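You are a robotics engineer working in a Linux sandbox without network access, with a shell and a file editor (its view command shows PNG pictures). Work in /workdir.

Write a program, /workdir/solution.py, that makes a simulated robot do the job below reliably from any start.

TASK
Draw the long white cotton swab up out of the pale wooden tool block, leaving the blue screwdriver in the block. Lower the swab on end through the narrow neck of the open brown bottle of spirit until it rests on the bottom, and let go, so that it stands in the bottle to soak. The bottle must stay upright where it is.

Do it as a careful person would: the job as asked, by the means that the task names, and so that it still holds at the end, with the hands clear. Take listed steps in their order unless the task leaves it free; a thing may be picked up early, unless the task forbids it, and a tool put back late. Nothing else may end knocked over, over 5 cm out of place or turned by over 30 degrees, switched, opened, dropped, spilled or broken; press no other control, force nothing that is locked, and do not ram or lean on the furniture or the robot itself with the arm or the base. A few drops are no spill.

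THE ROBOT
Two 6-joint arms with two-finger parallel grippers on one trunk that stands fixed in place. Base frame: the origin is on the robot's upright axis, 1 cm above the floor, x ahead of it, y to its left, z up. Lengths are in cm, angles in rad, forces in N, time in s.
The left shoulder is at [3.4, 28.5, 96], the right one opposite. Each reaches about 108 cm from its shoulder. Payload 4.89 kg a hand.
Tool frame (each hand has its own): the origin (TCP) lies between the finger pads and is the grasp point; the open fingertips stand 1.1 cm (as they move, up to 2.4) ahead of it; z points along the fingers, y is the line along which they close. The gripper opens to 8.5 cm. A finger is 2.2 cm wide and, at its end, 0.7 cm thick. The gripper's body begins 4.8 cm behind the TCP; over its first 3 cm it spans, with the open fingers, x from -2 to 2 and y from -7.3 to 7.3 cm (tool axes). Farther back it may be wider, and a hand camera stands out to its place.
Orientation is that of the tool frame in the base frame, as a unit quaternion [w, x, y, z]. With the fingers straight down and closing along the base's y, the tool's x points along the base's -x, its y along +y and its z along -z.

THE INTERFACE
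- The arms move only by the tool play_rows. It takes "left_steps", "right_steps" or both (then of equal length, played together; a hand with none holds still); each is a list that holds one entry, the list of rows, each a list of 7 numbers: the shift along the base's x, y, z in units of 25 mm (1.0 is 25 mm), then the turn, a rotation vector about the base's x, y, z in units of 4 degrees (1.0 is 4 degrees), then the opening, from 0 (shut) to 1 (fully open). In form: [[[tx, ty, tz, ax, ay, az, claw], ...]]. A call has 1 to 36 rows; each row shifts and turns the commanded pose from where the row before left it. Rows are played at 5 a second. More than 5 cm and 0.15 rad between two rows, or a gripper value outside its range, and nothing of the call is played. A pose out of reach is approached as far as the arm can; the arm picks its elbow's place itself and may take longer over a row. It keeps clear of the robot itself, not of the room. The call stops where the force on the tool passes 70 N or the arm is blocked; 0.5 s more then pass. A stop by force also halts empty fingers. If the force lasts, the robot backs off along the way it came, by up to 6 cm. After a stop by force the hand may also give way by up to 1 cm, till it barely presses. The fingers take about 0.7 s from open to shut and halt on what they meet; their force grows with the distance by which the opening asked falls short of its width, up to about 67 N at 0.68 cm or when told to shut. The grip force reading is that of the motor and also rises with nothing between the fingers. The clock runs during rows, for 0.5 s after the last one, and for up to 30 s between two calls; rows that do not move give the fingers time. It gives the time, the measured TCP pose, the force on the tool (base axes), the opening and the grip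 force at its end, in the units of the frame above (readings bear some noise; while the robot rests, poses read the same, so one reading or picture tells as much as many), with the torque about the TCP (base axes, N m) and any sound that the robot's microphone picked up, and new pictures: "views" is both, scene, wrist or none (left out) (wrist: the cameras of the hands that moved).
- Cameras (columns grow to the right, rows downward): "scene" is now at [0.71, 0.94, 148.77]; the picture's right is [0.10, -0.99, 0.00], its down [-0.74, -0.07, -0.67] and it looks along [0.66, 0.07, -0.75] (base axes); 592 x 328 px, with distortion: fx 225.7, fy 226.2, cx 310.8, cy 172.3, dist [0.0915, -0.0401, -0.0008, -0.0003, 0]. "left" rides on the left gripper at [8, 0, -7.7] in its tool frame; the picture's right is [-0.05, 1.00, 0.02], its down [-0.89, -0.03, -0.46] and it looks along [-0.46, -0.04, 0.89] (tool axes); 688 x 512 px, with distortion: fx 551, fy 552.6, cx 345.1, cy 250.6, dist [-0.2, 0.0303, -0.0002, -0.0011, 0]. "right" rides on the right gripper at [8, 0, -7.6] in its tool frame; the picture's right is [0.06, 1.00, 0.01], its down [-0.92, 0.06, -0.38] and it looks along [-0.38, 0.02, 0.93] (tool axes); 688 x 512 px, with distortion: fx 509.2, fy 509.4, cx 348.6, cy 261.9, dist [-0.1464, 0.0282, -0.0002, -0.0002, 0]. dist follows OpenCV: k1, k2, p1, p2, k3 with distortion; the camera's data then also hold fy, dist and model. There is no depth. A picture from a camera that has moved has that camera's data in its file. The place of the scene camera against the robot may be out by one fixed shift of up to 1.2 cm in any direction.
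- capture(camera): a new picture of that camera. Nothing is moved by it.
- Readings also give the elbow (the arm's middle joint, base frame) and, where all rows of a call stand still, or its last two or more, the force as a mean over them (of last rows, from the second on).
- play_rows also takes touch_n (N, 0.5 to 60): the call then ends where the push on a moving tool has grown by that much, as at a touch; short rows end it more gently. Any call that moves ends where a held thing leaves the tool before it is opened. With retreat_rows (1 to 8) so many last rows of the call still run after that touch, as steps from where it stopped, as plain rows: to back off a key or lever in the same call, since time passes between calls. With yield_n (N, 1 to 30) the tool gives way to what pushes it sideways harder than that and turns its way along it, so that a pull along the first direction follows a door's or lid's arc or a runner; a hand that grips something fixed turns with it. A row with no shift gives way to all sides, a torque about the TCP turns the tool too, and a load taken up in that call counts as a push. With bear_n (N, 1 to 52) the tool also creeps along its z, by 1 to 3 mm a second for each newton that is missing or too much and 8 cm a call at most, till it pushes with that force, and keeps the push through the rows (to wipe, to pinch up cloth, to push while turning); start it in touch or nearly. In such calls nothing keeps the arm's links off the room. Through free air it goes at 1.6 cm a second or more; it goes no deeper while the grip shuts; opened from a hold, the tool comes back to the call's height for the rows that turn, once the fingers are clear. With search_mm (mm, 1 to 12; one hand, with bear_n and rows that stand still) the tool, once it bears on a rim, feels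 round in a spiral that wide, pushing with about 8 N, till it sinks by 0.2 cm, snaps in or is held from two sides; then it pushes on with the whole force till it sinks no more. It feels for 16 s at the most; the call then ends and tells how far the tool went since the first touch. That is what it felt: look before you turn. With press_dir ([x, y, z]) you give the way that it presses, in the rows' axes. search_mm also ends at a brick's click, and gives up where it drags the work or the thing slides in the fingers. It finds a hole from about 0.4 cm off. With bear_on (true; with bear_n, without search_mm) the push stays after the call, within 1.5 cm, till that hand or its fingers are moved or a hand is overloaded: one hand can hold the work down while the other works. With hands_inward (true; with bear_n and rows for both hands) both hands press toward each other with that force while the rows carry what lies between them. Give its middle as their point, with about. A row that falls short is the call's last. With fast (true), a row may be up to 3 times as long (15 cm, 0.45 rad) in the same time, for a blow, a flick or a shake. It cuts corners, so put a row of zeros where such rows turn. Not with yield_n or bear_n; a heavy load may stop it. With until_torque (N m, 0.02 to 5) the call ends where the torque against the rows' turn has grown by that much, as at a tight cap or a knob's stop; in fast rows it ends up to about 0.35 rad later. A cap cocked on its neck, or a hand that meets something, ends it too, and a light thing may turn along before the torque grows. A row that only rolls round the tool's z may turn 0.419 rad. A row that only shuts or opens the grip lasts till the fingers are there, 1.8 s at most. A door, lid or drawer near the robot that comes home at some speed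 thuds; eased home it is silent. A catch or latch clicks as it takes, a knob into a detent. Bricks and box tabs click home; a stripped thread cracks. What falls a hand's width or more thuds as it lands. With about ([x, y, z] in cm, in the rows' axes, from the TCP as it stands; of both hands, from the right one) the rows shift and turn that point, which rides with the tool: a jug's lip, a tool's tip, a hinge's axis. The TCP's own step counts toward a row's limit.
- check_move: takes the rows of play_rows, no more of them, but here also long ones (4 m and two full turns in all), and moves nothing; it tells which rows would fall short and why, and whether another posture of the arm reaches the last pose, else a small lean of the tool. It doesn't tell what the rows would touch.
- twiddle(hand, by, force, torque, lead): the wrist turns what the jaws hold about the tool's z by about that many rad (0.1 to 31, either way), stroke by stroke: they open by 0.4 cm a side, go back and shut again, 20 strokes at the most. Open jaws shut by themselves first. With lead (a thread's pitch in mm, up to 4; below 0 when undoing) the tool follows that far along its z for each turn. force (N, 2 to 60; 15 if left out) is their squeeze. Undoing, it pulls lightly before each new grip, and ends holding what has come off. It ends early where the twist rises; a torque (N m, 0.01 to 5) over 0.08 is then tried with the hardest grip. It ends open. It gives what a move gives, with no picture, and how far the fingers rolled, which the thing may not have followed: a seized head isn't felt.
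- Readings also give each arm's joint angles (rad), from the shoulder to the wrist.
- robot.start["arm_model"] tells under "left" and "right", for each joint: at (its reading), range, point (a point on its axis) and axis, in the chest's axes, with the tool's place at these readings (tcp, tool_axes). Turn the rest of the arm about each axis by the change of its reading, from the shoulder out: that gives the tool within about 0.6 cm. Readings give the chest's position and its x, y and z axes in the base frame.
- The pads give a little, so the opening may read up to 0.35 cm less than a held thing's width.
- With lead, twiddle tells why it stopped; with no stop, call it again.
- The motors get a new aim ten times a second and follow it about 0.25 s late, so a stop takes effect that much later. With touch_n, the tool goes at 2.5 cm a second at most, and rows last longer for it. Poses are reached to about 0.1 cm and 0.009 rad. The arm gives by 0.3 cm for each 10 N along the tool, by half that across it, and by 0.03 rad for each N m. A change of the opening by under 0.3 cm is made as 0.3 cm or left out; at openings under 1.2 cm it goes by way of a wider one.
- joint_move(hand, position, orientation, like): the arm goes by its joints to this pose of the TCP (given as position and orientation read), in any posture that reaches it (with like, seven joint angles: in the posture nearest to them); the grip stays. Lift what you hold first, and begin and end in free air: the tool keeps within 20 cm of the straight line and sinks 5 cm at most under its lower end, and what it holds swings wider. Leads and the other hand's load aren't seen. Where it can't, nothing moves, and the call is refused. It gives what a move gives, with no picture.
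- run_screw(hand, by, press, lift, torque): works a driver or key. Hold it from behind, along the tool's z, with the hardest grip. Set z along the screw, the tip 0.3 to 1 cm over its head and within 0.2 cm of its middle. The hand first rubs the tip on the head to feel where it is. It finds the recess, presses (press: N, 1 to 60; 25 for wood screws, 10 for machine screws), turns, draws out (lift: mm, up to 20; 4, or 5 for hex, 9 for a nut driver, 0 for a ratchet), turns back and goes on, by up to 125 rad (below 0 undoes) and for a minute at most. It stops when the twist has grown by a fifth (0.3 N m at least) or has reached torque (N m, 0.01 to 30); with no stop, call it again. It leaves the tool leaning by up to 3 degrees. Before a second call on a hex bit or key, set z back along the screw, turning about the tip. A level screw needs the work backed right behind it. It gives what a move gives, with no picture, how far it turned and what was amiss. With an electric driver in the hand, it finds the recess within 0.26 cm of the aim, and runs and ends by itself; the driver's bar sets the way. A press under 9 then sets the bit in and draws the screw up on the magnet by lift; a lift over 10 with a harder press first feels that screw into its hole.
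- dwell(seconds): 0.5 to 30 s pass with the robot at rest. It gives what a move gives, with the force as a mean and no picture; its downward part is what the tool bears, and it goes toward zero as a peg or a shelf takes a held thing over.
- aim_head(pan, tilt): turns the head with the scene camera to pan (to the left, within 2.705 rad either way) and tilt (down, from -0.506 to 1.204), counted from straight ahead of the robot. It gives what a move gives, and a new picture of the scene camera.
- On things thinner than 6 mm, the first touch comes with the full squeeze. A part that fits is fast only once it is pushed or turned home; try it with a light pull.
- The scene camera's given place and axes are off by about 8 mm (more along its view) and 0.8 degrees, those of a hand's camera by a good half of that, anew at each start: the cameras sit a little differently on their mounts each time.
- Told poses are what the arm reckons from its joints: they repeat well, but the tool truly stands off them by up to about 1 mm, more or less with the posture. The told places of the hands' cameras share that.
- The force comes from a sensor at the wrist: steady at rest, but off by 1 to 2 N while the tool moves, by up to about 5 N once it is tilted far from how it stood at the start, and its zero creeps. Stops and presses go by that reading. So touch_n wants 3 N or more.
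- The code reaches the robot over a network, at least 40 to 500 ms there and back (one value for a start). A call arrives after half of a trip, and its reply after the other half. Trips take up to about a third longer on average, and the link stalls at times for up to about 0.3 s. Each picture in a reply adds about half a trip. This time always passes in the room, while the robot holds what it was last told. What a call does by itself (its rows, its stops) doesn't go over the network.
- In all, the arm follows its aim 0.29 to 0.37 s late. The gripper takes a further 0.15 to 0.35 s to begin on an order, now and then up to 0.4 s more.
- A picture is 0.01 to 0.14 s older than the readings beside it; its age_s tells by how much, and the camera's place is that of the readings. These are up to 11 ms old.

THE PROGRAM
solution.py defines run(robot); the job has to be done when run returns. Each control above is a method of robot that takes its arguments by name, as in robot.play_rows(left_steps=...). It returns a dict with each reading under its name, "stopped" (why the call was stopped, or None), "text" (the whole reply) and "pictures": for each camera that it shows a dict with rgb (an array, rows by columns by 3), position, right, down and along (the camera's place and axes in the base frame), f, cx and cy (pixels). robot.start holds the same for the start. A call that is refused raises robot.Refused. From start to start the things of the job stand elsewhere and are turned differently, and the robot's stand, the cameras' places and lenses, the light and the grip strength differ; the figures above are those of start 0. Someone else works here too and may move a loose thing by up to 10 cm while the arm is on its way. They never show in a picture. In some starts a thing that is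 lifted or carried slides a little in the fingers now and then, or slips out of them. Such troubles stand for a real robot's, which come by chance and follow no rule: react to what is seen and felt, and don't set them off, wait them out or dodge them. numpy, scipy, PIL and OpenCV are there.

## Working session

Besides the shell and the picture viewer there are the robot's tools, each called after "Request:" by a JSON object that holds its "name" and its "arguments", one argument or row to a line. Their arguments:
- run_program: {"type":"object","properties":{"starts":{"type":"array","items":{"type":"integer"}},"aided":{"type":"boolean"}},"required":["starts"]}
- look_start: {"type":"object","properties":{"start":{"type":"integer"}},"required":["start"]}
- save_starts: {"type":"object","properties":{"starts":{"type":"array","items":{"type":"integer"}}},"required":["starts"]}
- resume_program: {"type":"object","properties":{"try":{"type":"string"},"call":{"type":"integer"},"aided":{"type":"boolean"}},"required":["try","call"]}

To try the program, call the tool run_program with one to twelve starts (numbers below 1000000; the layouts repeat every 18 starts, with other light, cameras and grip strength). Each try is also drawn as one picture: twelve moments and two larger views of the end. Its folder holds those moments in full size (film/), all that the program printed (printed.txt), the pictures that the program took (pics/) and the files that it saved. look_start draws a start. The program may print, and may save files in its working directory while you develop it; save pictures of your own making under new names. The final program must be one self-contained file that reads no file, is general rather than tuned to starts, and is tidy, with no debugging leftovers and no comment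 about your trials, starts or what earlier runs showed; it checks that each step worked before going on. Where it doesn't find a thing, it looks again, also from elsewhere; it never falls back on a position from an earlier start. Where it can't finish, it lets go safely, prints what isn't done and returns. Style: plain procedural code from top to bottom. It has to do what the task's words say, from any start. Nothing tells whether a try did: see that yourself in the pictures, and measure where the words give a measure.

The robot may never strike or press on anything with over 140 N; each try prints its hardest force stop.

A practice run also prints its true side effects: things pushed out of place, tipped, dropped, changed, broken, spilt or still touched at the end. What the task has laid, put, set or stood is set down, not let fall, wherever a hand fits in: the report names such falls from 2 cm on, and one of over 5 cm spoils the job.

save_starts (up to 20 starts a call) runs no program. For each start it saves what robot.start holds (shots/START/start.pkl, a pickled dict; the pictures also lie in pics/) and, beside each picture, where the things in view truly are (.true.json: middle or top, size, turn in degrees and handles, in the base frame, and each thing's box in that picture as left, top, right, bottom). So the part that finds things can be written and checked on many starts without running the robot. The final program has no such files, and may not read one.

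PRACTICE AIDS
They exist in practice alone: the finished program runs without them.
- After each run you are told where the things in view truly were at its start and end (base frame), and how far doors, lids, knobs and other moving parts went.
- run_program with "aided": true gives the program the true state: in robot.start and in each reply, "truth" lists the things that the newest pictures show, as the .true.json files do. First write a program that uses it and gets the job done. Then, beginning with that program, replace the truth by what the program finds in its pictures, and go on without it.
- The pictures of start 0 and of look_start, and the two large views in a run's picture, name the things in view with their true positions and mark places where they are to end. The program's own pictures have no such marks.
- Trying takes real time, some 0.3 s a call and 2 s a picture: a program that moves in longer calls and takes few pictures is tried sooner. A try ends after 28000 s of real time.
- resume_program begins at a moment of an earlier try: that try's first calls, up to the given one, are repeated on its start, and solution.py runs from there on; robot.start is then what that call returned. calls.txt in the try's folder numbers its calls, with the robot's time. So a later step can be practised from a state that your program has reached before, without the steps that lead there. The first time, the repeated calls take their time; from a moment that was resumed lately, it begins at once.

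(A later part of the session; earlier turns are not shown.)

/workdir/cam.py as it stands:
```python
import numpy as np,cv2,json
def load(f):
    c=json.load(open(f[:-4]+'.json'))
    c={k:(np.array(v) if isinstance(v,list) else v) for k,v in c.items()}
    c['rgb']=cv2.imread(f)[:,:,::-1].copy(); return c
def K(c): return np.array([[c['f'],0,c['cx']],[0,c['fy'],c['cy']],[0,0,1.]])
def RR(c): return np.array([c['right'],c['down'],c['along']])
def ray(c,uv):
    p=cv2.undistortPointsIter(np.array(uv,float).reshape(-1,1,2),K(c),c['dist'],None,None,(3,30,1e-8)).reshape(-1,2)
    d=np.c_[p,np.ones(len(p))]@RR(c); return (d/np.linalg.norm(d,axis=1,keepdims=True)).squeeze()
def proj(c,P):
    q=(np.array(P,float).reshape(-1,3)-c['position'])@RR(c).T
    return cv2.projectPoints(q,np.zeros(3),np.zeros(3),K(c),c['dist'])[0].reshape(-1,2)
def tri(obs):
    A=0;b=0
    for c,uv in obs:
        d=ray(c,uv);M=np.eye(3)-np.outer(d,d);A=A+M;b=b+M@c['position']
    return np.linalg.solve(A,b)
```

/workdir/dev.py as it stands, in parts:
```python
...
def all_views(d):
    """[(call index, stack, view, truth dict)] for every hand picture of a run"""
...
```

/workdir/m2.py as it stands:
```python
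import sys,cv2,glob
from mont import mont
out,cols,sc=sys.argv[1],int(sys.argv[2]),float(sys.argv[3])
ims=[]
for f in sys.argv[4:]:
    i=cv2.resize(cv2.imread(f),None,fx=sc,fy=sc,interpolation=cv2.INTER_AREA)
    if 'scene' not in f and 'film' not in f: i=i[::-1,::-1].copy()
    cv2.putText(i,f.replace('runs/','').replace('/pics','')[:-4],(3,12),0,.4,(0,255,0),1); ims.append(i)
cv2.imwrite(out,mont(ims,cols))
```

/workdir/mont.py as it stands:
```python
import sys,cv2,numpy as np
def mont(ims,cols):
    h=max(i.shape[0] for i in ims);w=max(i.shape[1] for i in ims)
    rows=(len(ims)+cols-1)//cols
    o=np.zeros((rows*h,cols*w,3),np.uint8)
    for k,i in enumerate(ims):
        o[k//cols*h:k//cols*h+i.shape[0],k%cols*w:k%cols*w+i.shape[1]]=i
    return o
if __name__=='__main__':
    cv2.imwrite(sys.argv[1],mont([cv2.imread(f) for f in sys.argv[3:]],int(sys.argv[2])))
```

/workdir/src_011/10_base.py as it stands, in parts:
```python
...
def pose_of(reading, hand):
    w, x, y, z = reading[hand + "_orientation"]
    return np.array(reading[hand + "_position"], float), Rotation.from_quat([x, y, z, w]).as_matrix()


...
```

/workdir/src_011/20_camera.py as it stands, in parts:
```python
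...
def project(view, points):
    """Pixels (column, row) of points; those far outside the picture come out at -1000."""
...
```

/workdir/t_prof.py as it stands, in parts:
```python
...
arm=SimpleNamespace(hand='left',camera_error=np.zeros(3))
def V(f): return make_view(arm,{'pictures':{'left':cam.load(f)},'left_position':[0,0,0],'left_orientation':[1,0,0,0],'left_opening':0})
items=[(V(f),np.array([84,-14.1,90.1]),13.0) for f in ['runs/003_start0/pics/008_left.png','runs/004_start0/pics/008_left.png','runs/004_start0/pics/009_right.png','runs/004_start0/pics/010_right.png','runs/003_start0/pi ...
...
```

Request:
{"name": "run_program", "arguments": {
  "starts": [33,101,102,103,104,105,106,107,108,109,110,111]
}}

```text
start 33: the program ran to its end; ended at 119 s after 34 calls; force stops 0; side effects: none; picture: runs/012_start33/film.png
truly, at the start (base frame, cm): cotton swab middle [85.8, 2.4, 78.4], turned 119.0 degrees; spirit bottle top [75.8, -17.5, 71.2], turned 94.0 degrees; yellow polishing cloth middle [66.8, 37.9, 70.9], its own corners [[54.0, 39.2, 70.9], [65.2, 25.4, 70.9], [79.1, 36.6, 70.9], [67.9, 50.4, 70.9]], 100% lying open; pen pot middle [80.1, 21.4, 75.6], turned 33.0 degrees; spirit bottle middle [75.8, -17.5, 76.8], turned 94.0 degrees; felt polishing block middle [83.4, 34.4, 72.1], turned 2.0 degrees; toothbrush middle [85.0, 14.6, 71.6], turned 35.0 degrees; polish tin lid middle [88.7, 40.3, 72.4], turned -54.0 degrees; metal polish tin middle [88.7, 40.3, 71.6], turned -54.0 degrees; filling cradle middle [92.9, 29.3, 72.1], turned -51.0 degrees; spirit bottle cap middle [92.3, -34.0, 71.6], turned -20.0 degrees; book middle [97.4, -18.7, 81.8], turned 36.0 degrees; small screwdriver middle [93.4, 7.5, 77.0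], turned -41.0 degrees; magnifying glass middle [94.1, 42.5, 122.3], turned -39.0 degrees; brass barley lighter snuffer lid middle [94.7, 49.2, 77.8], turned to -0.0 degrees (shut 0.0, open 95.0); wooden tool block middle [89.4, 5.3, 72.7], turned -61.0 degrees
truly, at the end (base frame, cm): cotton swab middle [75.4, -17.4, 78.3], turned 110.0 degrees; spirit bottle top [75.8, -17.5, 71.2], turned 94.0 degrees; magnifying glass middle [94.1, 42.5, 122.3], turned -39.0 degrees
truly, parts that move: brass barley lighter snuffer lid turns from 0 (shut) to 95 (open) degrees: -0 at the start, -0 to -0 on the way, -0 at the end
The swab stands in the bottle.

start 101: the program ran to its end; ended at 102 s after 31 calls; force stops 0; side effects: none; picture: runs/012_start101/film.png
truly, at the start (base frame, cm): cotton swab middle [84.1, 9.8, 77.6], turned 130.0 degrees; spirit bottle top [72.7, -12.0, 70.4], turned -57.0 degrees; yellow polishing cloth middle [64.7, 43.8, 70.1], its own corners [[51.9, 44.4, 70.2], [63.7, 31.4, 70.1], [76.8, 43.1, 70.2], [65.1, 56.1, 70.2]], 100% lying open; felt polishing block middle [81.7, 41.2, 71.3], turned -50.0 degrees; toothbrush middle [85.5, 23.7, 70.8], turned 10.0 degrees; spirit bottle middle [72.7, -12.0, 76.0], turned -57.0 degrees; polish tin lid middle [87.4, 45.5, 71.8], turned -48.0 degrees; metal polish tin middle [87.4, 45.5, 71.0], turned -48.0 degrees; filling cradle middle [90.9, 36.7, 71.3], turned -48.0 degrees; lighter fuel can middle [78.3, 62.7, 75.7], turned -72.0 degrees; small screwdriver middle [90.5, 16.2, 76.2], turned -30.0 degrees; wooden tool block middle [87.1, 13.3, 71.9], turned -50.0 degrees; brass barley lighter snuffer lid middle [93.1, 53.5, 77.0], turned to -0.0 degrees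 (shut 0.0, open 95.0); magnifying glass middle [91.3, 49.6, 120.9], turned -36.0 degrees; brass barley lighter middle [93.5, 53.3, 74.4], turned -60.0 degrees; glass soaking dish middle [97.5, 30.7, 72.2], turned -48.0 degrees
truly, at the end (base frame, cm): cotton swab middle [73.1, -12.1, 77.5], turned 97.0 degrees; spirit bottle top [72.7, -12.0, 70.4], turned -57.0 degrees; magnifying glass middle [91.3, 49.6, 120.9], turned -36.0 degrees
truly, parts that move: brass barley lighter snuffer lid turns from 0 (shut) to 95 (open) degrees: -0 at the start, -0 to -0 on the way, -0 at the end; fuel can spout turns from 0 (shut) to 90 (open) degrees: -0 at the start, -0 to -0 on the way, -0 at the end
The swab stands in the bottle.

start 102: the program ran to its end; ended at 120 s after 32 calls; force stops 0; side effects: none; picture: runs/012_start102/film.png
truly, at the start (base frame, cm): cotton swab middle [87.3, 1.5, 85.8], turned 147.0 degrees; spirit bottle top [93.4, -14.1, 78.0], turned -38.0 degrees; book middle [74.4, -10.1, 87.5], turned 112.0 degrees; yellow polishing cloth middle [65.3, 41.6, 77.6], its own corners [[51.4, 43.0, 77.7], [63.5, 28.0, 77.7], [78.5, 40.1, 77.7], [66.5, 55.0, 77.7]], 100% lying open; toothbrush middle [86.3, 16.6, 78.4], turned 20.0 degrees; felt polishing block middle [83.6, 37.3, 78.9], turned -10.0 degrees; small screwdriver middle [92.0, 10.2, 84.3], turned -13.0 degrees
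truly, at the end (base frame, cm): cotton swab middle [92.9, -14.3, 85.7], turned 171.0 degrees; spirit bottle top [93.4, -14.1, 78.0], turned -38.0 degrees
truly, parts that move: chrome diamond lighter snuffer lid turns from 0 (shut) to 95 (open) degrees: -0 at the start, -0 to -0 on the way, -0 at the end; chrome diamond lighter roller turns from 0 (shut) to 360 (open) degrees: 0 at the start, 0 to 0 on the way, 0 at the end
The swab stands in the bottle.

start 103: the program ran to its end; ended at 128 s after 36 calls; force stops 0; side effects: none; picture: runs/012_start103/film.png
truly, at the start (base frame, cm): cotton swab middle [90.0, 7.9, 80.3], turned 121.0 degrees; spirit bottle top [84.9, -5.8, 73.0], turned -145.0 degrees; book middle [74.5, 16.1, 83.3], turned 105.0 degrees; yellow polishing cloth middle [70.4, 43.7, 72.6], its own corners [[57.3, 44.1, 72.7], [69.5, 30.8, 72.7], [82.9, 43.1, 72.7], [70.7, 56.3, 72.7]], 100% lying open; felt polishing block middle [87.5, 40.9, 73.9], turned -75.0 degrees; spirit bottle middle [84.9, -5.8, 78.7], turned -145.0 degrees; filling cradle middle [94.1, 33.3, 73.9], turned -3.0 degrees; polish tin lid middle [91.0, 49.0, 74.3], turned -26.0 degrees; metal polish tin middle [91.0, 49.0, 73.5], turned -26.0 degrees; toothbrush middle [95.2, 19.7, 73.3], turned 28.0 degrees; small screwdriver middle [97.5, 13.3, 78.9], turned -39.0 degrees; wooden tool block middle [93.5, 10.9, 74.5], turned -59.0 degrees
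truly, at the end (base frame, cm): cotton swab middle [84.6, -5.7, 80.2], turned 97.0 degrees; spirit bottle top [84.9, -5.8, 73.0], turned -145.0 degrees; book middle [74.5, 16.1, 83.3], turned 105.0 degrees
truly, parts that move: black enamel lighter snuffer lid turns from 0 (shut) to 95 (open) degrees: -0 at the start, -0 to -0 on the way, -0 at the end
The swab stands in the bottle.

start 104: the program ran to its end; ended at 109 s after 36 calls; force stops 0; side effects: none; picture: runs/012_start104/film.png
truly, at the start (base frame, cm): cotton swab middle [88.0, 6.6, 90.6], turned 128.0 degrees; spirit bottle top [85.3, -29.1, 82.4], turned 114.0 degrees; book middle [71.3, -1.4, 92.9], turned 32.0 degrees; spirit bottle middle [85.3, -29.1, 88.7], turned 114.0 degrees; yellow polishing cloth middle [65.9, 47.2, 82.0], its own corners [[51.3, 48.1, 82.1], [64.5, 32.9, 82.0], [79.8, 46.1, 82.1], [66.6, 61.3, 82.0]], 100% lying open; toothbrush middle [87.0, 18.8, 82.8], turned 13.0 degrees
truly, at the end (base frame, cm): cotton swab middle [85.1, -29.6, 90.4], turned 38.0 degrees; spirit bottle top [85.3, -29.1, 82.4], turned 114.0 degrees; book middle [71.3, -1.4, 92.9], turned 32.0 degrees
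The swab stands in the bottle.

start 105: the program ran to its end; ended at 108 s after 32 calls; force stops 0; side effects: none; picture: runs/012_start105/film.png
truly, at the start (base frame, cm): cotton swab middle [85.8, 2.4, 78.4], turned 119.0 degrees; spirit bottle top [75.8, -17.5, 71.2], turned 94.0 degrees; spirit bottle middle [75.8, -17.5, 76.8], turned 94.0 degrees; pen pot middle [80.1, 21.4, 75.6], turned 33.0 degrees; yellow polishing cloth middle [66.8, 37.9, 70.9], its own corners [[54.0, 39.2, 70.9], [65.2, 25.4, 70.9], [79.1, 36.6, 70.9], [67.9, 50.4, 70.9]], 100% lying open; toothbrush middle [85.0, 14.6, 71.6], turned 35.0 degrees; felt polishing block middle [83.4, 34.4, 72.1], turned 2.0 degrees; magnifying glass middle [94.1, 42.5, 122.3], turned -39.0 degrees; small screwdriver middle [93.4, 7.5, 77.0], turned -41.0 degrees; spirit bottle cap middle [92.3, -34.0, 71.6], turned -20.0 degrees; filling cradle middle [92.9, 29.3, 72.1], turned -51.0 degrees; book middle [97.4, -18.7, 81.8], turned 36.0 degrees; polish tin lid middle [88.7, 40.3, 72.4], turned -54.0 degrees; wooden tool block middle [89.4, 5.3, 72.7], turned -61.0 degrees; metal polish tin middle [88.7, 40.3, 71.6], turned -54.0 degrees; glass soaking dish middle [99.7, 23.0, 72.7], turned -63.0 degrees
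truly, at the end (base frame, cm): cotton swab middle [76.3, -17.7, 78.3], turned 111.0 degrees; spirit bottle top [75.8, -17.5, 71.2], turned 94.0 degrees; magnifying glass middle [94.1, 42.5, 122.3], turned -39.0 degrees
The swab stands in the bottle.

start 106: the program ran to its end; ended at 427 s after 127 calls; force stops 0; side effects: swab was dropped, not set down; picture: runs/012_start106/film.png
truly, at the start (base frame, cm): cotton swab middle [90.7, 21.9, 86.5], turned 135.0 degrees; spirit bottle top [92.5, -8.0, 78.6], turned -149.0 degrees; toothbrush middle [86.9, 36.6, 79.1], turned 51.0 degrees; yellow polishing cloth middle [62.7, 56.5, 78.3], its own corners [[48.7, 54.8, 78.3], [63.9, 42.8, 78.3], [76.0, 58.0, 78.3], [60.8, 69.9, 78.3]], 100% lying open; small screwdriver middle [97.2, 29.5, 84.9], turned -25.0 degrees; wooden tool block middle [93.7, 26.0, 80.2], turned -45.0 degrees; felt polishing block middle [82.5, 56.7, 79.5], turned -33.0 degrees; spirit bottle middle [92.5, -8.0, 84.7], turned -149.0 degrees
truly, at the end (base frame, cm): cotton swab middle [61.5, 14.4, 78.4], turned 81.0 degrees; spirit bottle top [92.5, -8.0, 78.6], turned -149.0 degrees
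Setback: there is no free way for the left hand.
Setback: the swab slipped out of the fingers.
Setback: the swab was not found.
Setback: the swab was not found.
Setback: the swab was not found.
Not done: the swab does not stand in the bottle.

start 107: the program ran to its end; ended at 119 s after 34 calls; force stops 0; side effects: none; picture: runs/012_start107/film.png
truly, at the start (base frame, cm): spirit bottle top [98.4, 12.1, 70.8], turned 13.0 degrees; book middle [68.3, 25.4, 80.8], turned -83.0 degrees; yellow polishing cloth middle [67.2, 54.3, 70.5], its own corners [[54.6, 52.7, 70.5], [68.4, 41.9, 70.5], [79.3, 55.7, 70.5], [65.5, 66.5, 70.5]], 100% lying open; felt polishing block middle [83.7, 54.8, 71.7], turned -44.0 degrees; fuel can spout middle [78.0, 76.9, 81.2], turned to -0.0 degrees (shut 0.0, open 90.0)
truly, at the end (base frame, cm): cotton swab middle [98.9, 12.1, 77.6], turned -56.0 degrees; spirit bottle top [98.5, 12.1, 70.8], turned 13.0 degrees; book middle [68.3, 25.4, 80.8], turned -83.0 degrees
truly, parts that move: fuel can spout turns from 0 (shut) to 90 (open) degrees: -0 at the start, -0 to -0 on the way, -0 at the end; chrome diamond lighter snuffer lid turns from 0 (shut) to 95 (open) degrees: -0 at the start, -0 to -0 on the way, -0 at the end; chrome diamond lighter roller turns from 0 (shut) to 360 (open) degrees: 0 at the start, 0 to 0 on the way, 0 at the end
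Setback: the swab slipped out of the fingers.
The swab stands in the bottle.

start 108: the program ran to its end; ended at 100 s after 31 calls; force stops 0; side effects: none; picture: runs/012_start108/film.png
truly, at the start (base frame, cm): cotton swab middle [90.5, 4.6, 85.4], turned 126.0 degrees; spirit bottle top [84.0, -14.0, 77.5], turned -106.0 degrees; spirit bottle middle [84.0, -14.0, 83.6], turned -106.0 degrees; yellow polishing cloth middle [66.9, 43.0, 77.2], its own corners [[52.9, 43.4, 77.2], [66.1, 29.3, 77.2], [80.3, 42.5, 77.2], [67.1, 56.6, 77.2]], 100% lying open
truly, at the end (base frame, cm): cotton swab middle [84.1, -13.6, 85.2], turned 117.0 degrees; spirit bottle top [84.0, -14.0, 77.5], turned -106.0 degrees
The swab stands in the bottle.

start 109: the program ran to its end; ended at 99 s after 31 calls; force stops 0; side effects: none; picture: runs/012_start109/film.png
truly, at the start (base frame, cm): cotton swab middle [90.6, 4.4, 80.6], turned 117.0 degrees; spirit bottle top [77.8, -15.5, 73.3], turned -53.0 degrees; yellow polishing cloth middle [72.6, 40.9, 73.0], its own corners [[59.6, 42.0, 73.0], [71.0, 28.3, 73.0], [84.9, 39.7, 73.0], [73.4, 53.5, 73.0]], 100% lying open; spirit bottle middle [77.8, -15.5, 78.9], turned -53.0 degrees; toothbrush middle [90.3, 15.9, 73.7], turned 37.0 degrees; felt polishing block middle [90.1, 38.4, 74.2], turned -56.0 degrees; filling cradle middle [95.6, 27.8, 74.2], turned -23.0 degrees; fuel can spout middle [89.8, 56.7, 84.0], turned to -0.0 degrees (shut 0.0, open 90.0); magnifying glass middle [99.9, 45.8, 124.8], turned -38.0 degrees; small screwdriver middle [98.5, 9.2, 79.2], turned -43.0 degrees
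truly, at the end (base frame, cm): cotton swab middle [78.0, -15.7, 80.4], turned 104.0 degrees; spirit bottle top [77.8, -15.5, 73.3], turned -53.0 degrees
truly, parts that move: fuel can spout turns from 0 (shut) to 90 (open) degrees: -0 at the start, -0 to -0 on the way, -0 at the end
The swab stands in the bottle.

start 110: the program ran to its end; ended at 101 s after 32 calls; force stops 0; side effects: none; picture: runs/012_start110/film.png
truly, at the start (base frame, cm): cotton swab middle [88.5, -0.5, 79.3], turned 131.0 degrees; spirit bottle top [74.8, -4.8, 72.1], turned -31.0 degrees; yellow polishing cloth middle [69.0, 36.1, 71.8], its own corners [[56.2, 37.4, 71.8], [67.3, 23.6, 71.8], [81.2, 34.6, 71.8], [70.2, 48.5, 71.8]], 100% lying open; book middle [84.7, -21.6, 81.3], turned -171.0 degrees; spirit bottle middle [74.8, -4.8, 77.7], turned -31.0 degrees; felt polishing block middle [85.7, 32.2, 72.9], turned -71.0 degrees; toothbrush middle [83.7, 12.8, 72.4], turned 2.0 degrees; polish tin lid middle [89.7, 39.9, 73.3], turned -13.0 degrees; metal polish tin middle [89.7, 39.9, 72.5], turned -13.0 degrees; brass barley lighter snuffer lid middle [96.0, 46.7, 78.7], turned to -0.0 degrees (shut 0.0, open 95.0)
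truly, at the end (base frame, cm): cotton swab middle [75.1, -4.5, 79.2], turned 133.0 degrees; spirit bottle top [74.8, -4.8, 72.1], turned -31.0 degrees
truly, parts that move: brass barley lighter snuffer lid turns from 0 (shut) to 95 (open) degrees: -0 at the start, -0 to -0 on the way, -0 at the end; chrome diamond lighter snuffer lid turns from 0 (shut) to 95 (open) degrees: -0 at the start, -0 to -0 on the way, -0 at the end; black enamel lighter snuffer lid turns from 0 (shut) to 95 (open) degrees: -0 at the start, -0 to -0 on the way, -0 at the end
The swab stands in the bottle.

start 111: the program ran to its end; ended at 105 s after 31 calls; force stops 0; side effects: none; picture: runs/012_start111/film.png
truly, at the start (base frame, cm): cotton swab middle [84.4, 9.5, 90.6], turned 122.0 degrees; spirit bottle top [79.9, -6.5, 82.4], turned -17.0 degrees; yellow polishing cloth middle [57.9, 47.2, 82.1], its own corners [[43.3, 46.6, 82.1], [58.0, 32.9, 82.1], [71.8, 47.6, 82.1], [57.1, 61.3, 82.1]], 100% lying open; toothbrush middle [81.9, 25.8, 82.9], turned 71.0 degrees; spirit bottle middle [79.9, -6.5, 88.8], turned -17.0 degrees; felt polishing block middle [78.1, 45.5, 83.3], turned -53.0 degrees; small screwdriver middle [92.7, 15.7, 89.0], turned -38.0 degrees; wooden tool block middle [88.3, 13.0, 84.1], turned -58.0 degrees
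truly, at the end (base frame, cm): cotton swab middle [80.1, -6.1, 90.5], turned 112.0 degrees; spirit bottle top [79.9, -6.5, 82.4], turned -17.0 degrees
The swab stands in the bottle.
```

```bash
cd /workdir && grep -v bottles_in runs/012_start106/notes.txt | head -50; echo; grep -v bottles_in runs/012_start107/notes.txt; cat tl.py
```

```text
[2] camera_error -> [0.16, -0.07, -0.26] 
[2] camera_error -> [0.02, 0.43, -0.32] 
[6] standing_swab -> [90.82, 21.03, 94.44] 
[6] survey -> {top=[90.82, 21.03, 94.44] axis=[0.0, 0.0, 1.0]} ([92.65, -7.85, 90.8], 12.96, 77.84)
[6] plan_grip -> {merit=6.16 arm=left held={top=[-0.29, 0.0, 0.94] end=[10.0, 0.0, 13.2]} azimuth=-0.24} 
[8] top_near -> [91.08, 21.43, 94.16] 
[8] swab_between -> None 
[9] top_near -> [90.79, 21.03, 94.39] 
[9] swab_between -> None 
[10] top_near -> [90.84, 20.78, 94.27] 
[10] swab_between -> {top=[91.39, 21.06, 93.99] axis=[0.1, -0.09, 0.99]} 
[10] measure_swab -> {top=[91.39, 21.06, 93.99] axis=[0.1, -0.09, 0.99]} 
[10] plan_grip -> {merit=6.17 arm=left held={top=[-0.29, 0.0, 0.94] end=[9.8, 0.0, 12.96]} azimuth=-0.23} 
[11] heads_near -> ((1.00, [91.43, 21.11, 94.05], [0.1, -0.09, 0.99])) 
[15] take_swab -> left 
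[17] measure_bottle -> None ([92.07, -8.06, 90.99], 12.96, 77.84)
[20] mouth_near -> None 
[20] mouth_near -> [92.49, -7.75, 91.03] 
[20] stick_line -> {view=view:left clarity=0.95 end=None} 
[20] stick_line -> {view=view:right clarity=0.78 end=[91.2, -7.43, 91.79]} 
[20] measure_hold -> True {top=[-0.2, -0.05, 0.95] end=[10.59, -0.11, 12.4]}[92.18, -8.04, 91.11]
[20] off_centre -> 1.29 
[22] mouth_near -> None 
[22] mouth_near -> [92.46, -7.79, 91.06] 
[22] stick_line -> {view=view:left clarity=0.92 end=None} 
[22] stick_line -> {view=view:right clarity=0.64 end=[91.13, -7.31, 92.66]} 
[22] measure_hold -> True {top=[-0.13, -0.06, 1.09] end=[11.66, -0.11, 11.69]}[92.24, -8.01, 91.2]
[22] off_centre -> 1.48 
[24] mouth_near -> None 
[24] mouth_near -> [92.48, -7.76, 91.04] 
[24] stick_line -> {view=view:left clarity=0.87 end=None} 
[24] stick_line -> {view=view:right clarity=0.63 end=[91.22, -7.23, 92.57]} 
[24] measure_hold -> True {top=[0.05, -0.02, 1.06] end=[12.67, -0.06, 10.78]}[92.29, -8.02, 91.24]
[24] off_centre -> 1.42 
[26] mouth_near -> None 
[26] mouth_near -> [92.48, -7.76, 91.05] 
[26] stick_line -> {view=view:left clarity=0.77 end=None} 
[26] stick_line -> {view=view:right clarity=0.63 end=[91.23, -7.24, 92.58]} 
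[26] measure_hold -> True {top=[0.15, -0.05, 1.13] end=[13.44, -0.05, 10.08]}[92.3, -8.01, 91.27]
[26] off_centre -> 1.41 
[28] mouth_near -> None 
[28] mouth_near -> [92.47, -7.78, 91.06] 
[28] stick_line -> {view=view:left clarity=0.75 end=None} 
[28] stick_line -> {view=view:right clarity=0.62 end=[91.21, -7.24, 92.59]} 
[28] measure_hold -> True {top=[0.29, -0.02, 1.12] end=[14.26, -0.01, 9.14]}[92.32, -8.01, 91.28]
[28] off_centre -> 1.43 
[29] centre_over_mouth -> False 
[32] measure_bottle -> None ([92.04, -8.05, 91.0], 12.96, 77.84)
[35] mouth_near -> None 
[35] mouth_near -> [92.55, -7.72, 90.91] 

[2] camera_error -> [-0.07, 0.6, -0.6] 
[2] camera_error -> [0.3, 0.36, 0.4] 
[6] standing_swab -> [93.1, 23.16, 84.27] 
[6] survey -> {top=[93.1, 23.16, 84.27] axis=[0.0, 0.0, 1.0]} ([97.66, 12.06, 82.2], 11.53, 70.67)
[6] plan_grip -> {merit=6.46 arm=left held={top=[-0.2, 0.0, 0.88] end=[6.3, 0.0, 12.14]} azimuth=0.39} 
[8] top_near -> [93.29, 23.31, 84.62] 
[8] swab_between -> None 
[10] top_near -> [93.31, 22.94, 84.72] 
[10] swab_between -> None 
[11] top_near -> [93.36, 23.03, 84.49] 
[11] swab_between -> {top=[93.08, 23.14, 84.83] axis=[0.08, -0.12, 0.99]} 
[11] measure_swab -> {top=[93.08, 23.14, 84.83] axis=[0.08, -0.12, 0.99]} 
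[11] plan_grip -> {merit=6.60 arm=left held={top=[-0.2, 0.0, 0.88] end=[6.65, 0.0, 12.75]} azimuth=0.40} 
[12] heads_near -> ((1.00, [93.08, 23.14, 84.83], [0.08, -0.12, 0.99])) 
[16] take_swab -> left 
[18] measure_bottle -> None ([98.34, 12.26, 82.0], 11.53, 70.67)
[21] mouth_near -> [98.09, 12.34, 82.57] 
[21] mouth_near -> [98.29, 11.88, 82.17] 
[21] stick_line -> {view=view:left clarity=0.98 end=[98.21, 12.36, 84.22]} 
[21] stick_line -> {view=view:right clarity=0.72 end=[98.29, 12.23, 84.02]} 
[21] measure_hold -> True {top=[0.38, 0.01, 0.78] end=[6.7, 0.09, 13.1]}[98.44, 12.24, 81.98]
[21] off_centre -> 0.06 
[21] centre_over_mouth -> True 
[24] mouth_near -> [98.15, 12.3, 82.48] 
[24] mouth_near -> [98.32, 11.95, 82.13] 
[24] stick_line -> {view=view:left clarity=0.96 end=None} 
[24] stick_line -> {view=view:right clarity=0.62 end=None} 
[24] measure_hold -> True {top=[0.67, 0.06, 0.65] end=[6.62, 0.08, 13.14]}[98.51, 12.2, 82.0]
[24] off_centre -> 0.15 
[24] enter_neck -> True 
[26] t=88.7 STOP [(0.0, [-0.2, 0.0, 0.9]), (8.52, [0.0, -0.6, 0.2])] ['stopped in row 17 (left hand): the held thing left the tool; the commanded pose is now the measured one']
[26] lower_to_bottom !! the swab slipped out of the fingers
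[32] standing_swab -> [97.54, 12.26, 83.58] 
[32] survey -> {top=[97.54, 12.26, 83.58] axis=[0.0, 0.0, 1.0]} ([98.19, 12.11, 81.84], 11.61, 70.23)
[34] cpu 20
import sys,pickle,numpy as np
from an import *
L=pickle.load(open(f'runs/{sys.argv[1]}/log.pkl','rb'))
for i in range(int(sys.argv[2]),min(int(sys.argv[3])+1,len(L))):
    r=L[i]; s=[t for t in r.get('truth',[]) if t['name']=='cotton swab'] if r.get('pics') else []
    h=sys.argv[4]
    e=''
    if s:
        top,u,l=true_swab(s[0]); p,A=pose_of(r,h); e=f"top{R(top)} t{s[0]['tilt']} tool{R((top-p)@A)}{R((top-l*u-p)@A)}"
    print(i,r['clock'],(r.get('in') or [''])[-1],r[h+'_position'],r[h+'_opening'],r[h+'_grip_force'],r[h+'_ft_force'],'STOP' if r['stopped'] else '',e)
```

View /workdir/runs/012_start106/film.png

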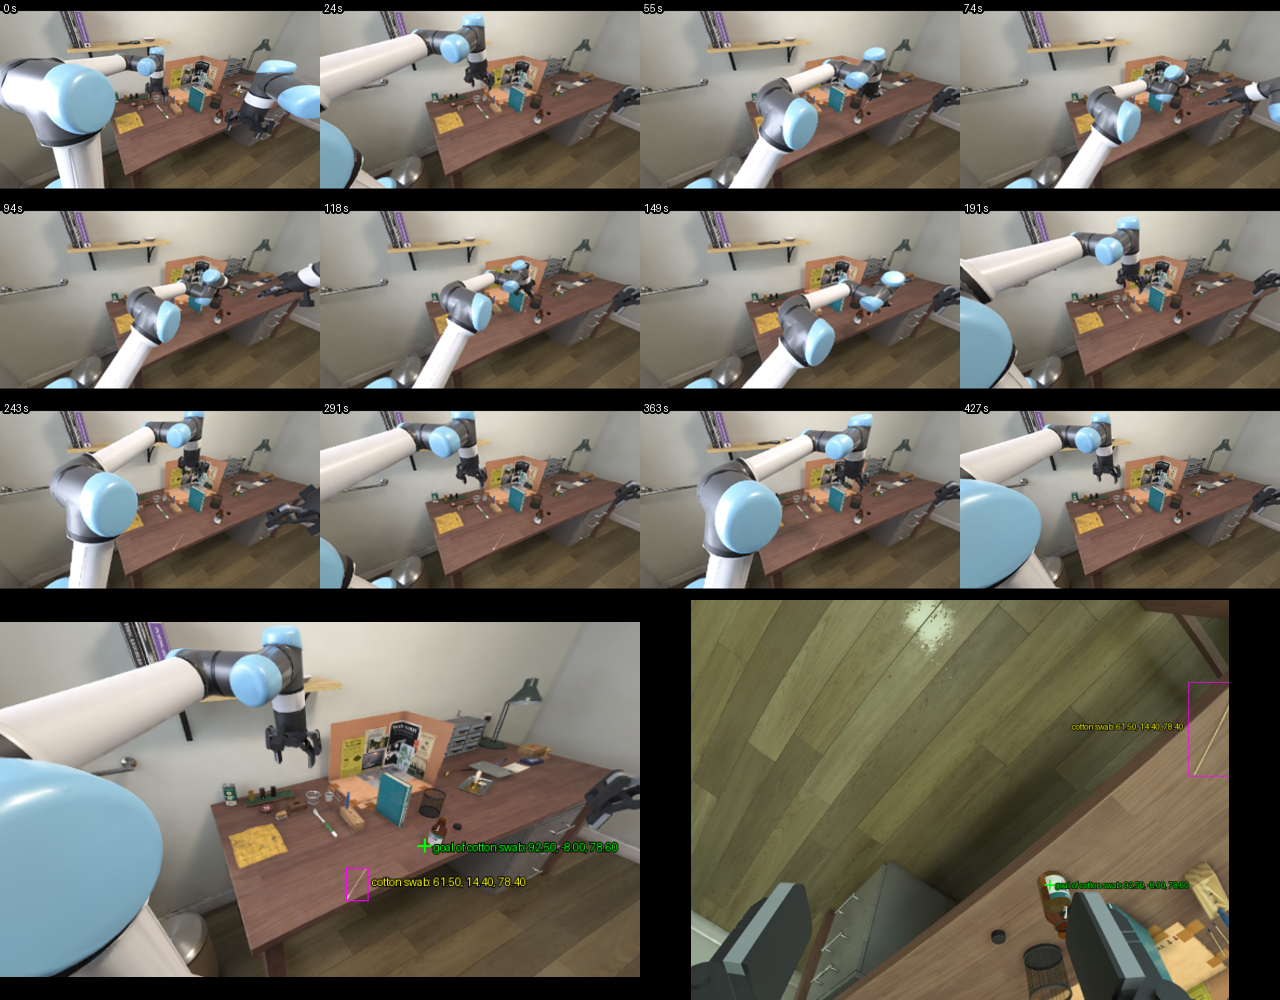

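```bash
cd /workdir && python3 tl.py 012_start106 11 30 left; python3 tl.py 012_start107 12 26 left; python3 - <<'E'
from dev import *
V=all_views('runs/012_start106')
fs=[v.file for i in (16,20,24,28) for v in V if v.i==i and v.hand=='left']+[v.file for i in (20,28) for v in V if v.i==i and v.hand=='right']
os.system('python3 m2.py /tmp/a.png 3 0.9 '+' '.join(fs))
E
```

```text
11 35.5 take_swab [91.19, 20.77, 99.61] 3.36 0.0 [-0.9, -0.3, -0.2]  
12 38.9 take_swab [90.69, 21.22, 94.6] 3.36 0.0 [-1.0, 0.5, 0.1]  
13 41.1 take_swab [90.69, 21.21, 94.6] 0.44 50.8 [-0.6, 0.6, 0.0]  
14 43.5 take_swab [89.11, 22.43, 95.14] 0.44 51.5 [-0.5, -0.1, -0.9]  
15 47.6 take_swab [89.05, 22.48, 109.95] 0.44 50.8 [-0.7, -0.1, -1.1]  
16 50.9 measure_bottle [87.46, 13.86, 111.93] 0.44 50.4 [0.1, -0.8, -1.0]  
17 55.0 measure_bottle [78.39, -7.51, 109.84] 0.44 50.8 [-1.0, 0.0, -0.2]  
18 58.1  [91.29, -7.59, 109.65] 0.44 51.5 [-0.3, -0.4, -0.9]  
19 61.6  [91.31, -7.59, 109.63] 0.44 50.5 [-0.6, -0.3, -0.9]  
20 62.9 centre_over_mouth [91.3, -7.58, 109.63] 0.44 51.7 [-0.3, -0.2, -1.0]  
21 64.6 centre_over_mouth [91.5, -7.61, 109.92] 0.44 51.2 [-0.7, -0.4, -1.0]  
22 65.9 centre_over_mouth [91.5, -7.61, 109.91] 0.44 50.9 [-0.8, -0.3, -0.9]  
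23 67.8 centre_over_mouth [91.55, -7.57, 110.2] 0.44 51.7 [-0.2, -0.9, -1.7]  
24 69.1 centre_over_mouth [91.55, -7.57, 110.21] 0.44 50.8 [-0.3, -0.8, -1.6]  
25 70.7 centre_over_mouth [91.49, -7.55, 110.37] 0.44 51.2 [-0.3, 0.0, -1.6]  
26 72.0 centre_over_mouth [91.49, -7.55, 110.36] 0.44 51.5 [-0.7, 0.3, -1.2]  
27 73.7 centre_over_mouth [91.57, -7.55, 110.54] 0.44 51.0 [-0.3, 0.0, -1.8]  
28 75.0 centre_over_mouth [91.57, -7.55, 110.54] 0.44 50.7 [0.0, 0.0, -1.7]  
29 76.6 centre_over_mouth [91.71, -7.58, 110.69] 0.44 51.1 [-0.3, -0.2, -2.0]  
30 80.0  [91.69, -7.6, 110.7] 0.44 51.0 [-0.5, 0.4, -1.9]  
12 39.9 take_swab [93.01, 22.21, 90.45] 3.4 0.0 [-0.7, 0.1, 0.0]  
13 43.4 take_swab [92.55, 22.85, 85.53] 3.4 0.0 [0.5, 0.5, 0.4]  
14 45.8 take_swab [92.55, 22.84, 85.53] 0.4 71.3 [-0.2, -0.5, 0.7]  
15 48.3 take_swab [91.51, 24.36, 86.0] 0.4 71.8 [0.4, -0.6, -0.1]  
16 52.3 take_swab [91.62, 24.43, 99.61] 0.4 71.1 [0.0, -0.1, 0.0]  
17 56.0 measure_bottle [83.32, 3.86, 99.7] 0.4 71.0 [0.4, -0.3, 0.7]  
18 60.4 measure_bottle [89.55, 27.04, 99.67] 0.4 70.8 [0.2, -0.9, 0.8]  
19 64.0  [97.71, 12.41, 98.88] 0.4 71.0 [-0.3, -0.3, 0.2]  
20 68.5  [97.69, 12.44, 98.89] 0.4 71.5 [0.3, -0.9, 0.7]  
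21 69.9 centre_over_mouth [97.68, 12.44, 98.89] 0.4 71.3 [0.2, -0.7, 0.4]  
22 72.2 enter_neck [98.42, 12.23, 98.16] 0.4 71.3 [0.7, -0.4, 0.2]  
23 78.7 enter_neck [98.49, 12.23, 90.33] 0.4 71.2 [0.2, -0.7, 0.9]  
24 80.1 enter_neck [98.49, 12.23, 90.35] 0.4 70.7 [0.4, -0.7, 0.7]  
25 84.9 lower_to_bottom [98.46, 12.25, 86.51] 0.4 71.1 [0.1, -0.6, 0.4]  
26 88.7 lower_to_bottom [98.49, 12.27, 85.17] 0.0 58.2 [-0.2, 0.0, 0.9] STOP 
```

View /tmp/a.png

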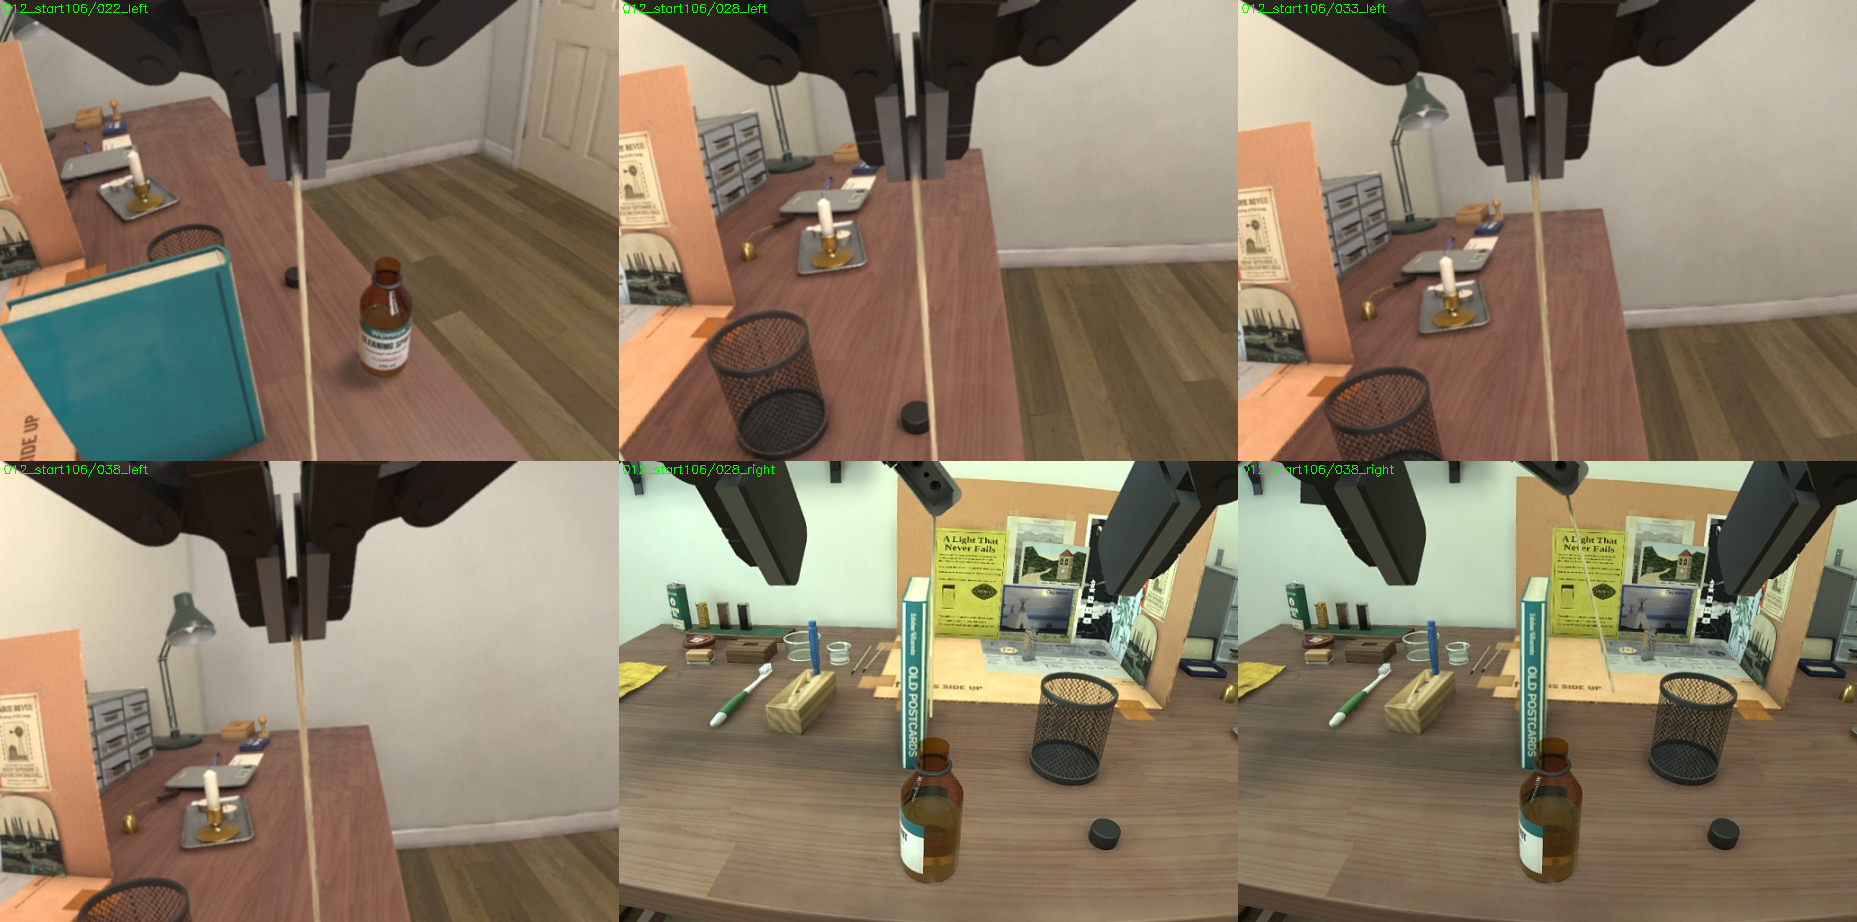

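```bash
cd /workdir && grep -n "STOP\|!!" runs/012_start106/notes.txt | head; python3 tl.py 012_start106 31 70 left | cut -c1-90 | awk 'NR%2==1 || NR>28'; python3 - <<'E'
from dev import *
ims=[]
for d,hi in (('runs/012_start106',70),('runs/012_start107',26)):
    V=[v for v in all_views(d) if v.hand=='left' and 14<v.i<=hi and v.r['left_opening']<1]
    if len(V)>8: V=[V[int(k)] for k in np.linspace(0,len(V)-1,8)]
    for v in V:
        w=v.get(); c=project(w,w.pose[0]+w.pose[1]@[0,0,1.8]).astype(int)
        im=cv2.imread(v.file)[c[1]-60:c[1]+60,c[0]-40:c[0]+40][::-1,::-1]
        im=cv2.resize((255*(im/255.)**0.6).astype(np.uint8),None,fx=2.5,fy=2.5,interpolation=cv2.INTER_CUBIC)
        cv2.putText(im,f"{d[-3:]} {v.i} t={v.r['clock']}",(3,12),0,.45,(0,255,0),1); ims.append(im)
for v in all_views('runs/012_start107'):
    if v.hand=='right' and v.i in (21,24):
        w=v.get(); p,A=pose_of(v.r,'left'); c=project(w,p+A@[0,0,1.8]).astype(int); print(np.linalg.norm(w.position-p),c)
        im=np.pad(cv2.imread(v.file),((100,100),(100,100),(0,0)))[c[1]+40:c[1]+160,c[0]+60:c[0]+140][::-1,::-1]
        ims.append(cv2.resize((255*(im/255.)**0.6).astype(np.uint8),None,fx=2.5,fy=2.5,interpolation=cv2.INTER_CUBIC))
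cv2.imwrite('/tmp/a.png',mont(ims,8))
E
```

```text
132:[64] centre_over_mouth !! there is no free way for the left hand
133:[65] t=172.9 STOP [(0.0, [-0.7, -0.6, -0.3]), (8.53, [0.1, 0.5, 0.6])] ['heard: thud', 'stopped in row 22 (left hand): the held thing left the tool; the commanded pose is now the measured one']
134:[65] survey !! the swab slipped out of the fingers
170:[85] survey !! the swab was not found
206:[105] survey !! the swab was not found
242:[125] survey !! the swab was not found
31 83.5 measure_bottle [87.15, 13.75, 112.4] 0.44 50.9 [0.0, -1.3, -1.1]  
33 91.0  [91.35, -7.63, 110.51] 0.4 50.6 [-0.9, -0.1, -2.1]  
35 95.3 centre_over_mouth [91.34, -7.62, 110.51] 0.4 49.8 [-0.6, 0.2, -1.9]  
37 98.9 centre_over_mouth [91.58, -7.8, 110.23] 0.4 50.2 [0.1, 0.7, -2.3]  
39 102.5 centre_over_mouth [92.03, -7.93, 110.05] 0.4 50.0 [0.2, 1.4, -3.5]  
41 106.1 centre_over_mouth [92.33, -8.17, 109.97] 0.4 50.4 [1.1, 1.7, -4.2]  
43 114.0 measure_bottle [83.08, -12.66, 102.4] 0.4 50.4 [-0.8, -0.2, -0.3]  
45 122.7  [92.52, -8.18, 109.81] 0.4 50.0 [0.8, 1.9, -3.7]  
47 127.8 centre_over_mouth [92.5, -8.15, 109.73] 0.4 49.8 [0.7, 2.1, -3.9]  
49 130.7 centre_over_mouth [92.32, -7.98, 109.9] 0.4 49.9 [0.6, 1.7, -3.7]  
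51 133.7 centre_over_mouth [92.27, -8.09, 109.93] 0.4 50.2 [0.5, 1.7, -3.5]  
53 136.6 centre_over_mouth [92.13, -7.93, 110.04] 0.4 50.2 [0.7, 1.8, -4.2]  
55 139.6 centre_over_mouth [92.12, -7.93, 110.03] 0.4 50.2 [0.6, 1.6, -3.7]  
57 144.9  [92.09, -7.81, 110.01] 0.4 49.8 [0.3, 0.7, -4.0]  
59 152.8 measure_bottle [90.17, 1.69, 102.49] 0.4 49.8 [-0.6, -0.4, -0.9]  
60 157.5  [92.11, -7.94, 109.79] 0.4 50.1 [0.2, 1.5, -3.4]  
61 160.4  [92.11, -7.91, 109.8] 0.4 50.2 [0.3, 1.6, -3.4]  
62 161.8 centre_over_mouth [92.1, -7.92, 109.8] 0.4 49.7 [0.2, 1.2, -3.4]  
63 163.8 centre_over_mouth [93.12, -8.58, 109.61] 0.4 50.2 [0.5, 1.9, -3.9]  
64 165.1 centre_over_mouth [93.12, -8.58, 109.63] 0.4 50.1 [0.8, 1.8, -3.9]  
65 172.9 survey [62.64, 16.12, 121.88] 0.0 43.8 [-0.7, -0.6, -0.3] STOP 
66 174.5 survey [58.72, 19.29, 123.49] 8.53 0.0 [-0.2, -0.5, 0.0]  
67 177.3 survey [58.7, 19.28, 123.49] 8.53 0.0 [-0.3, -0.2, 0.0]  
68 179.1 survey [60.02, 23.05, 123.52] 8.53 0.1 [-0.3, -0.4, -0.1]  
69 181.1 survey [55.78, 20.24, 120.84] 8.53 0.1 [-0.1, -0.3, 0.4]  
70 191.3 survey [55.79, 20.24, 120.83] 8.53 0.0 [-0.4, -0.5, 0.0]  
25.491272957681495 [327 453]
26.987850780338473 [303 292]
```

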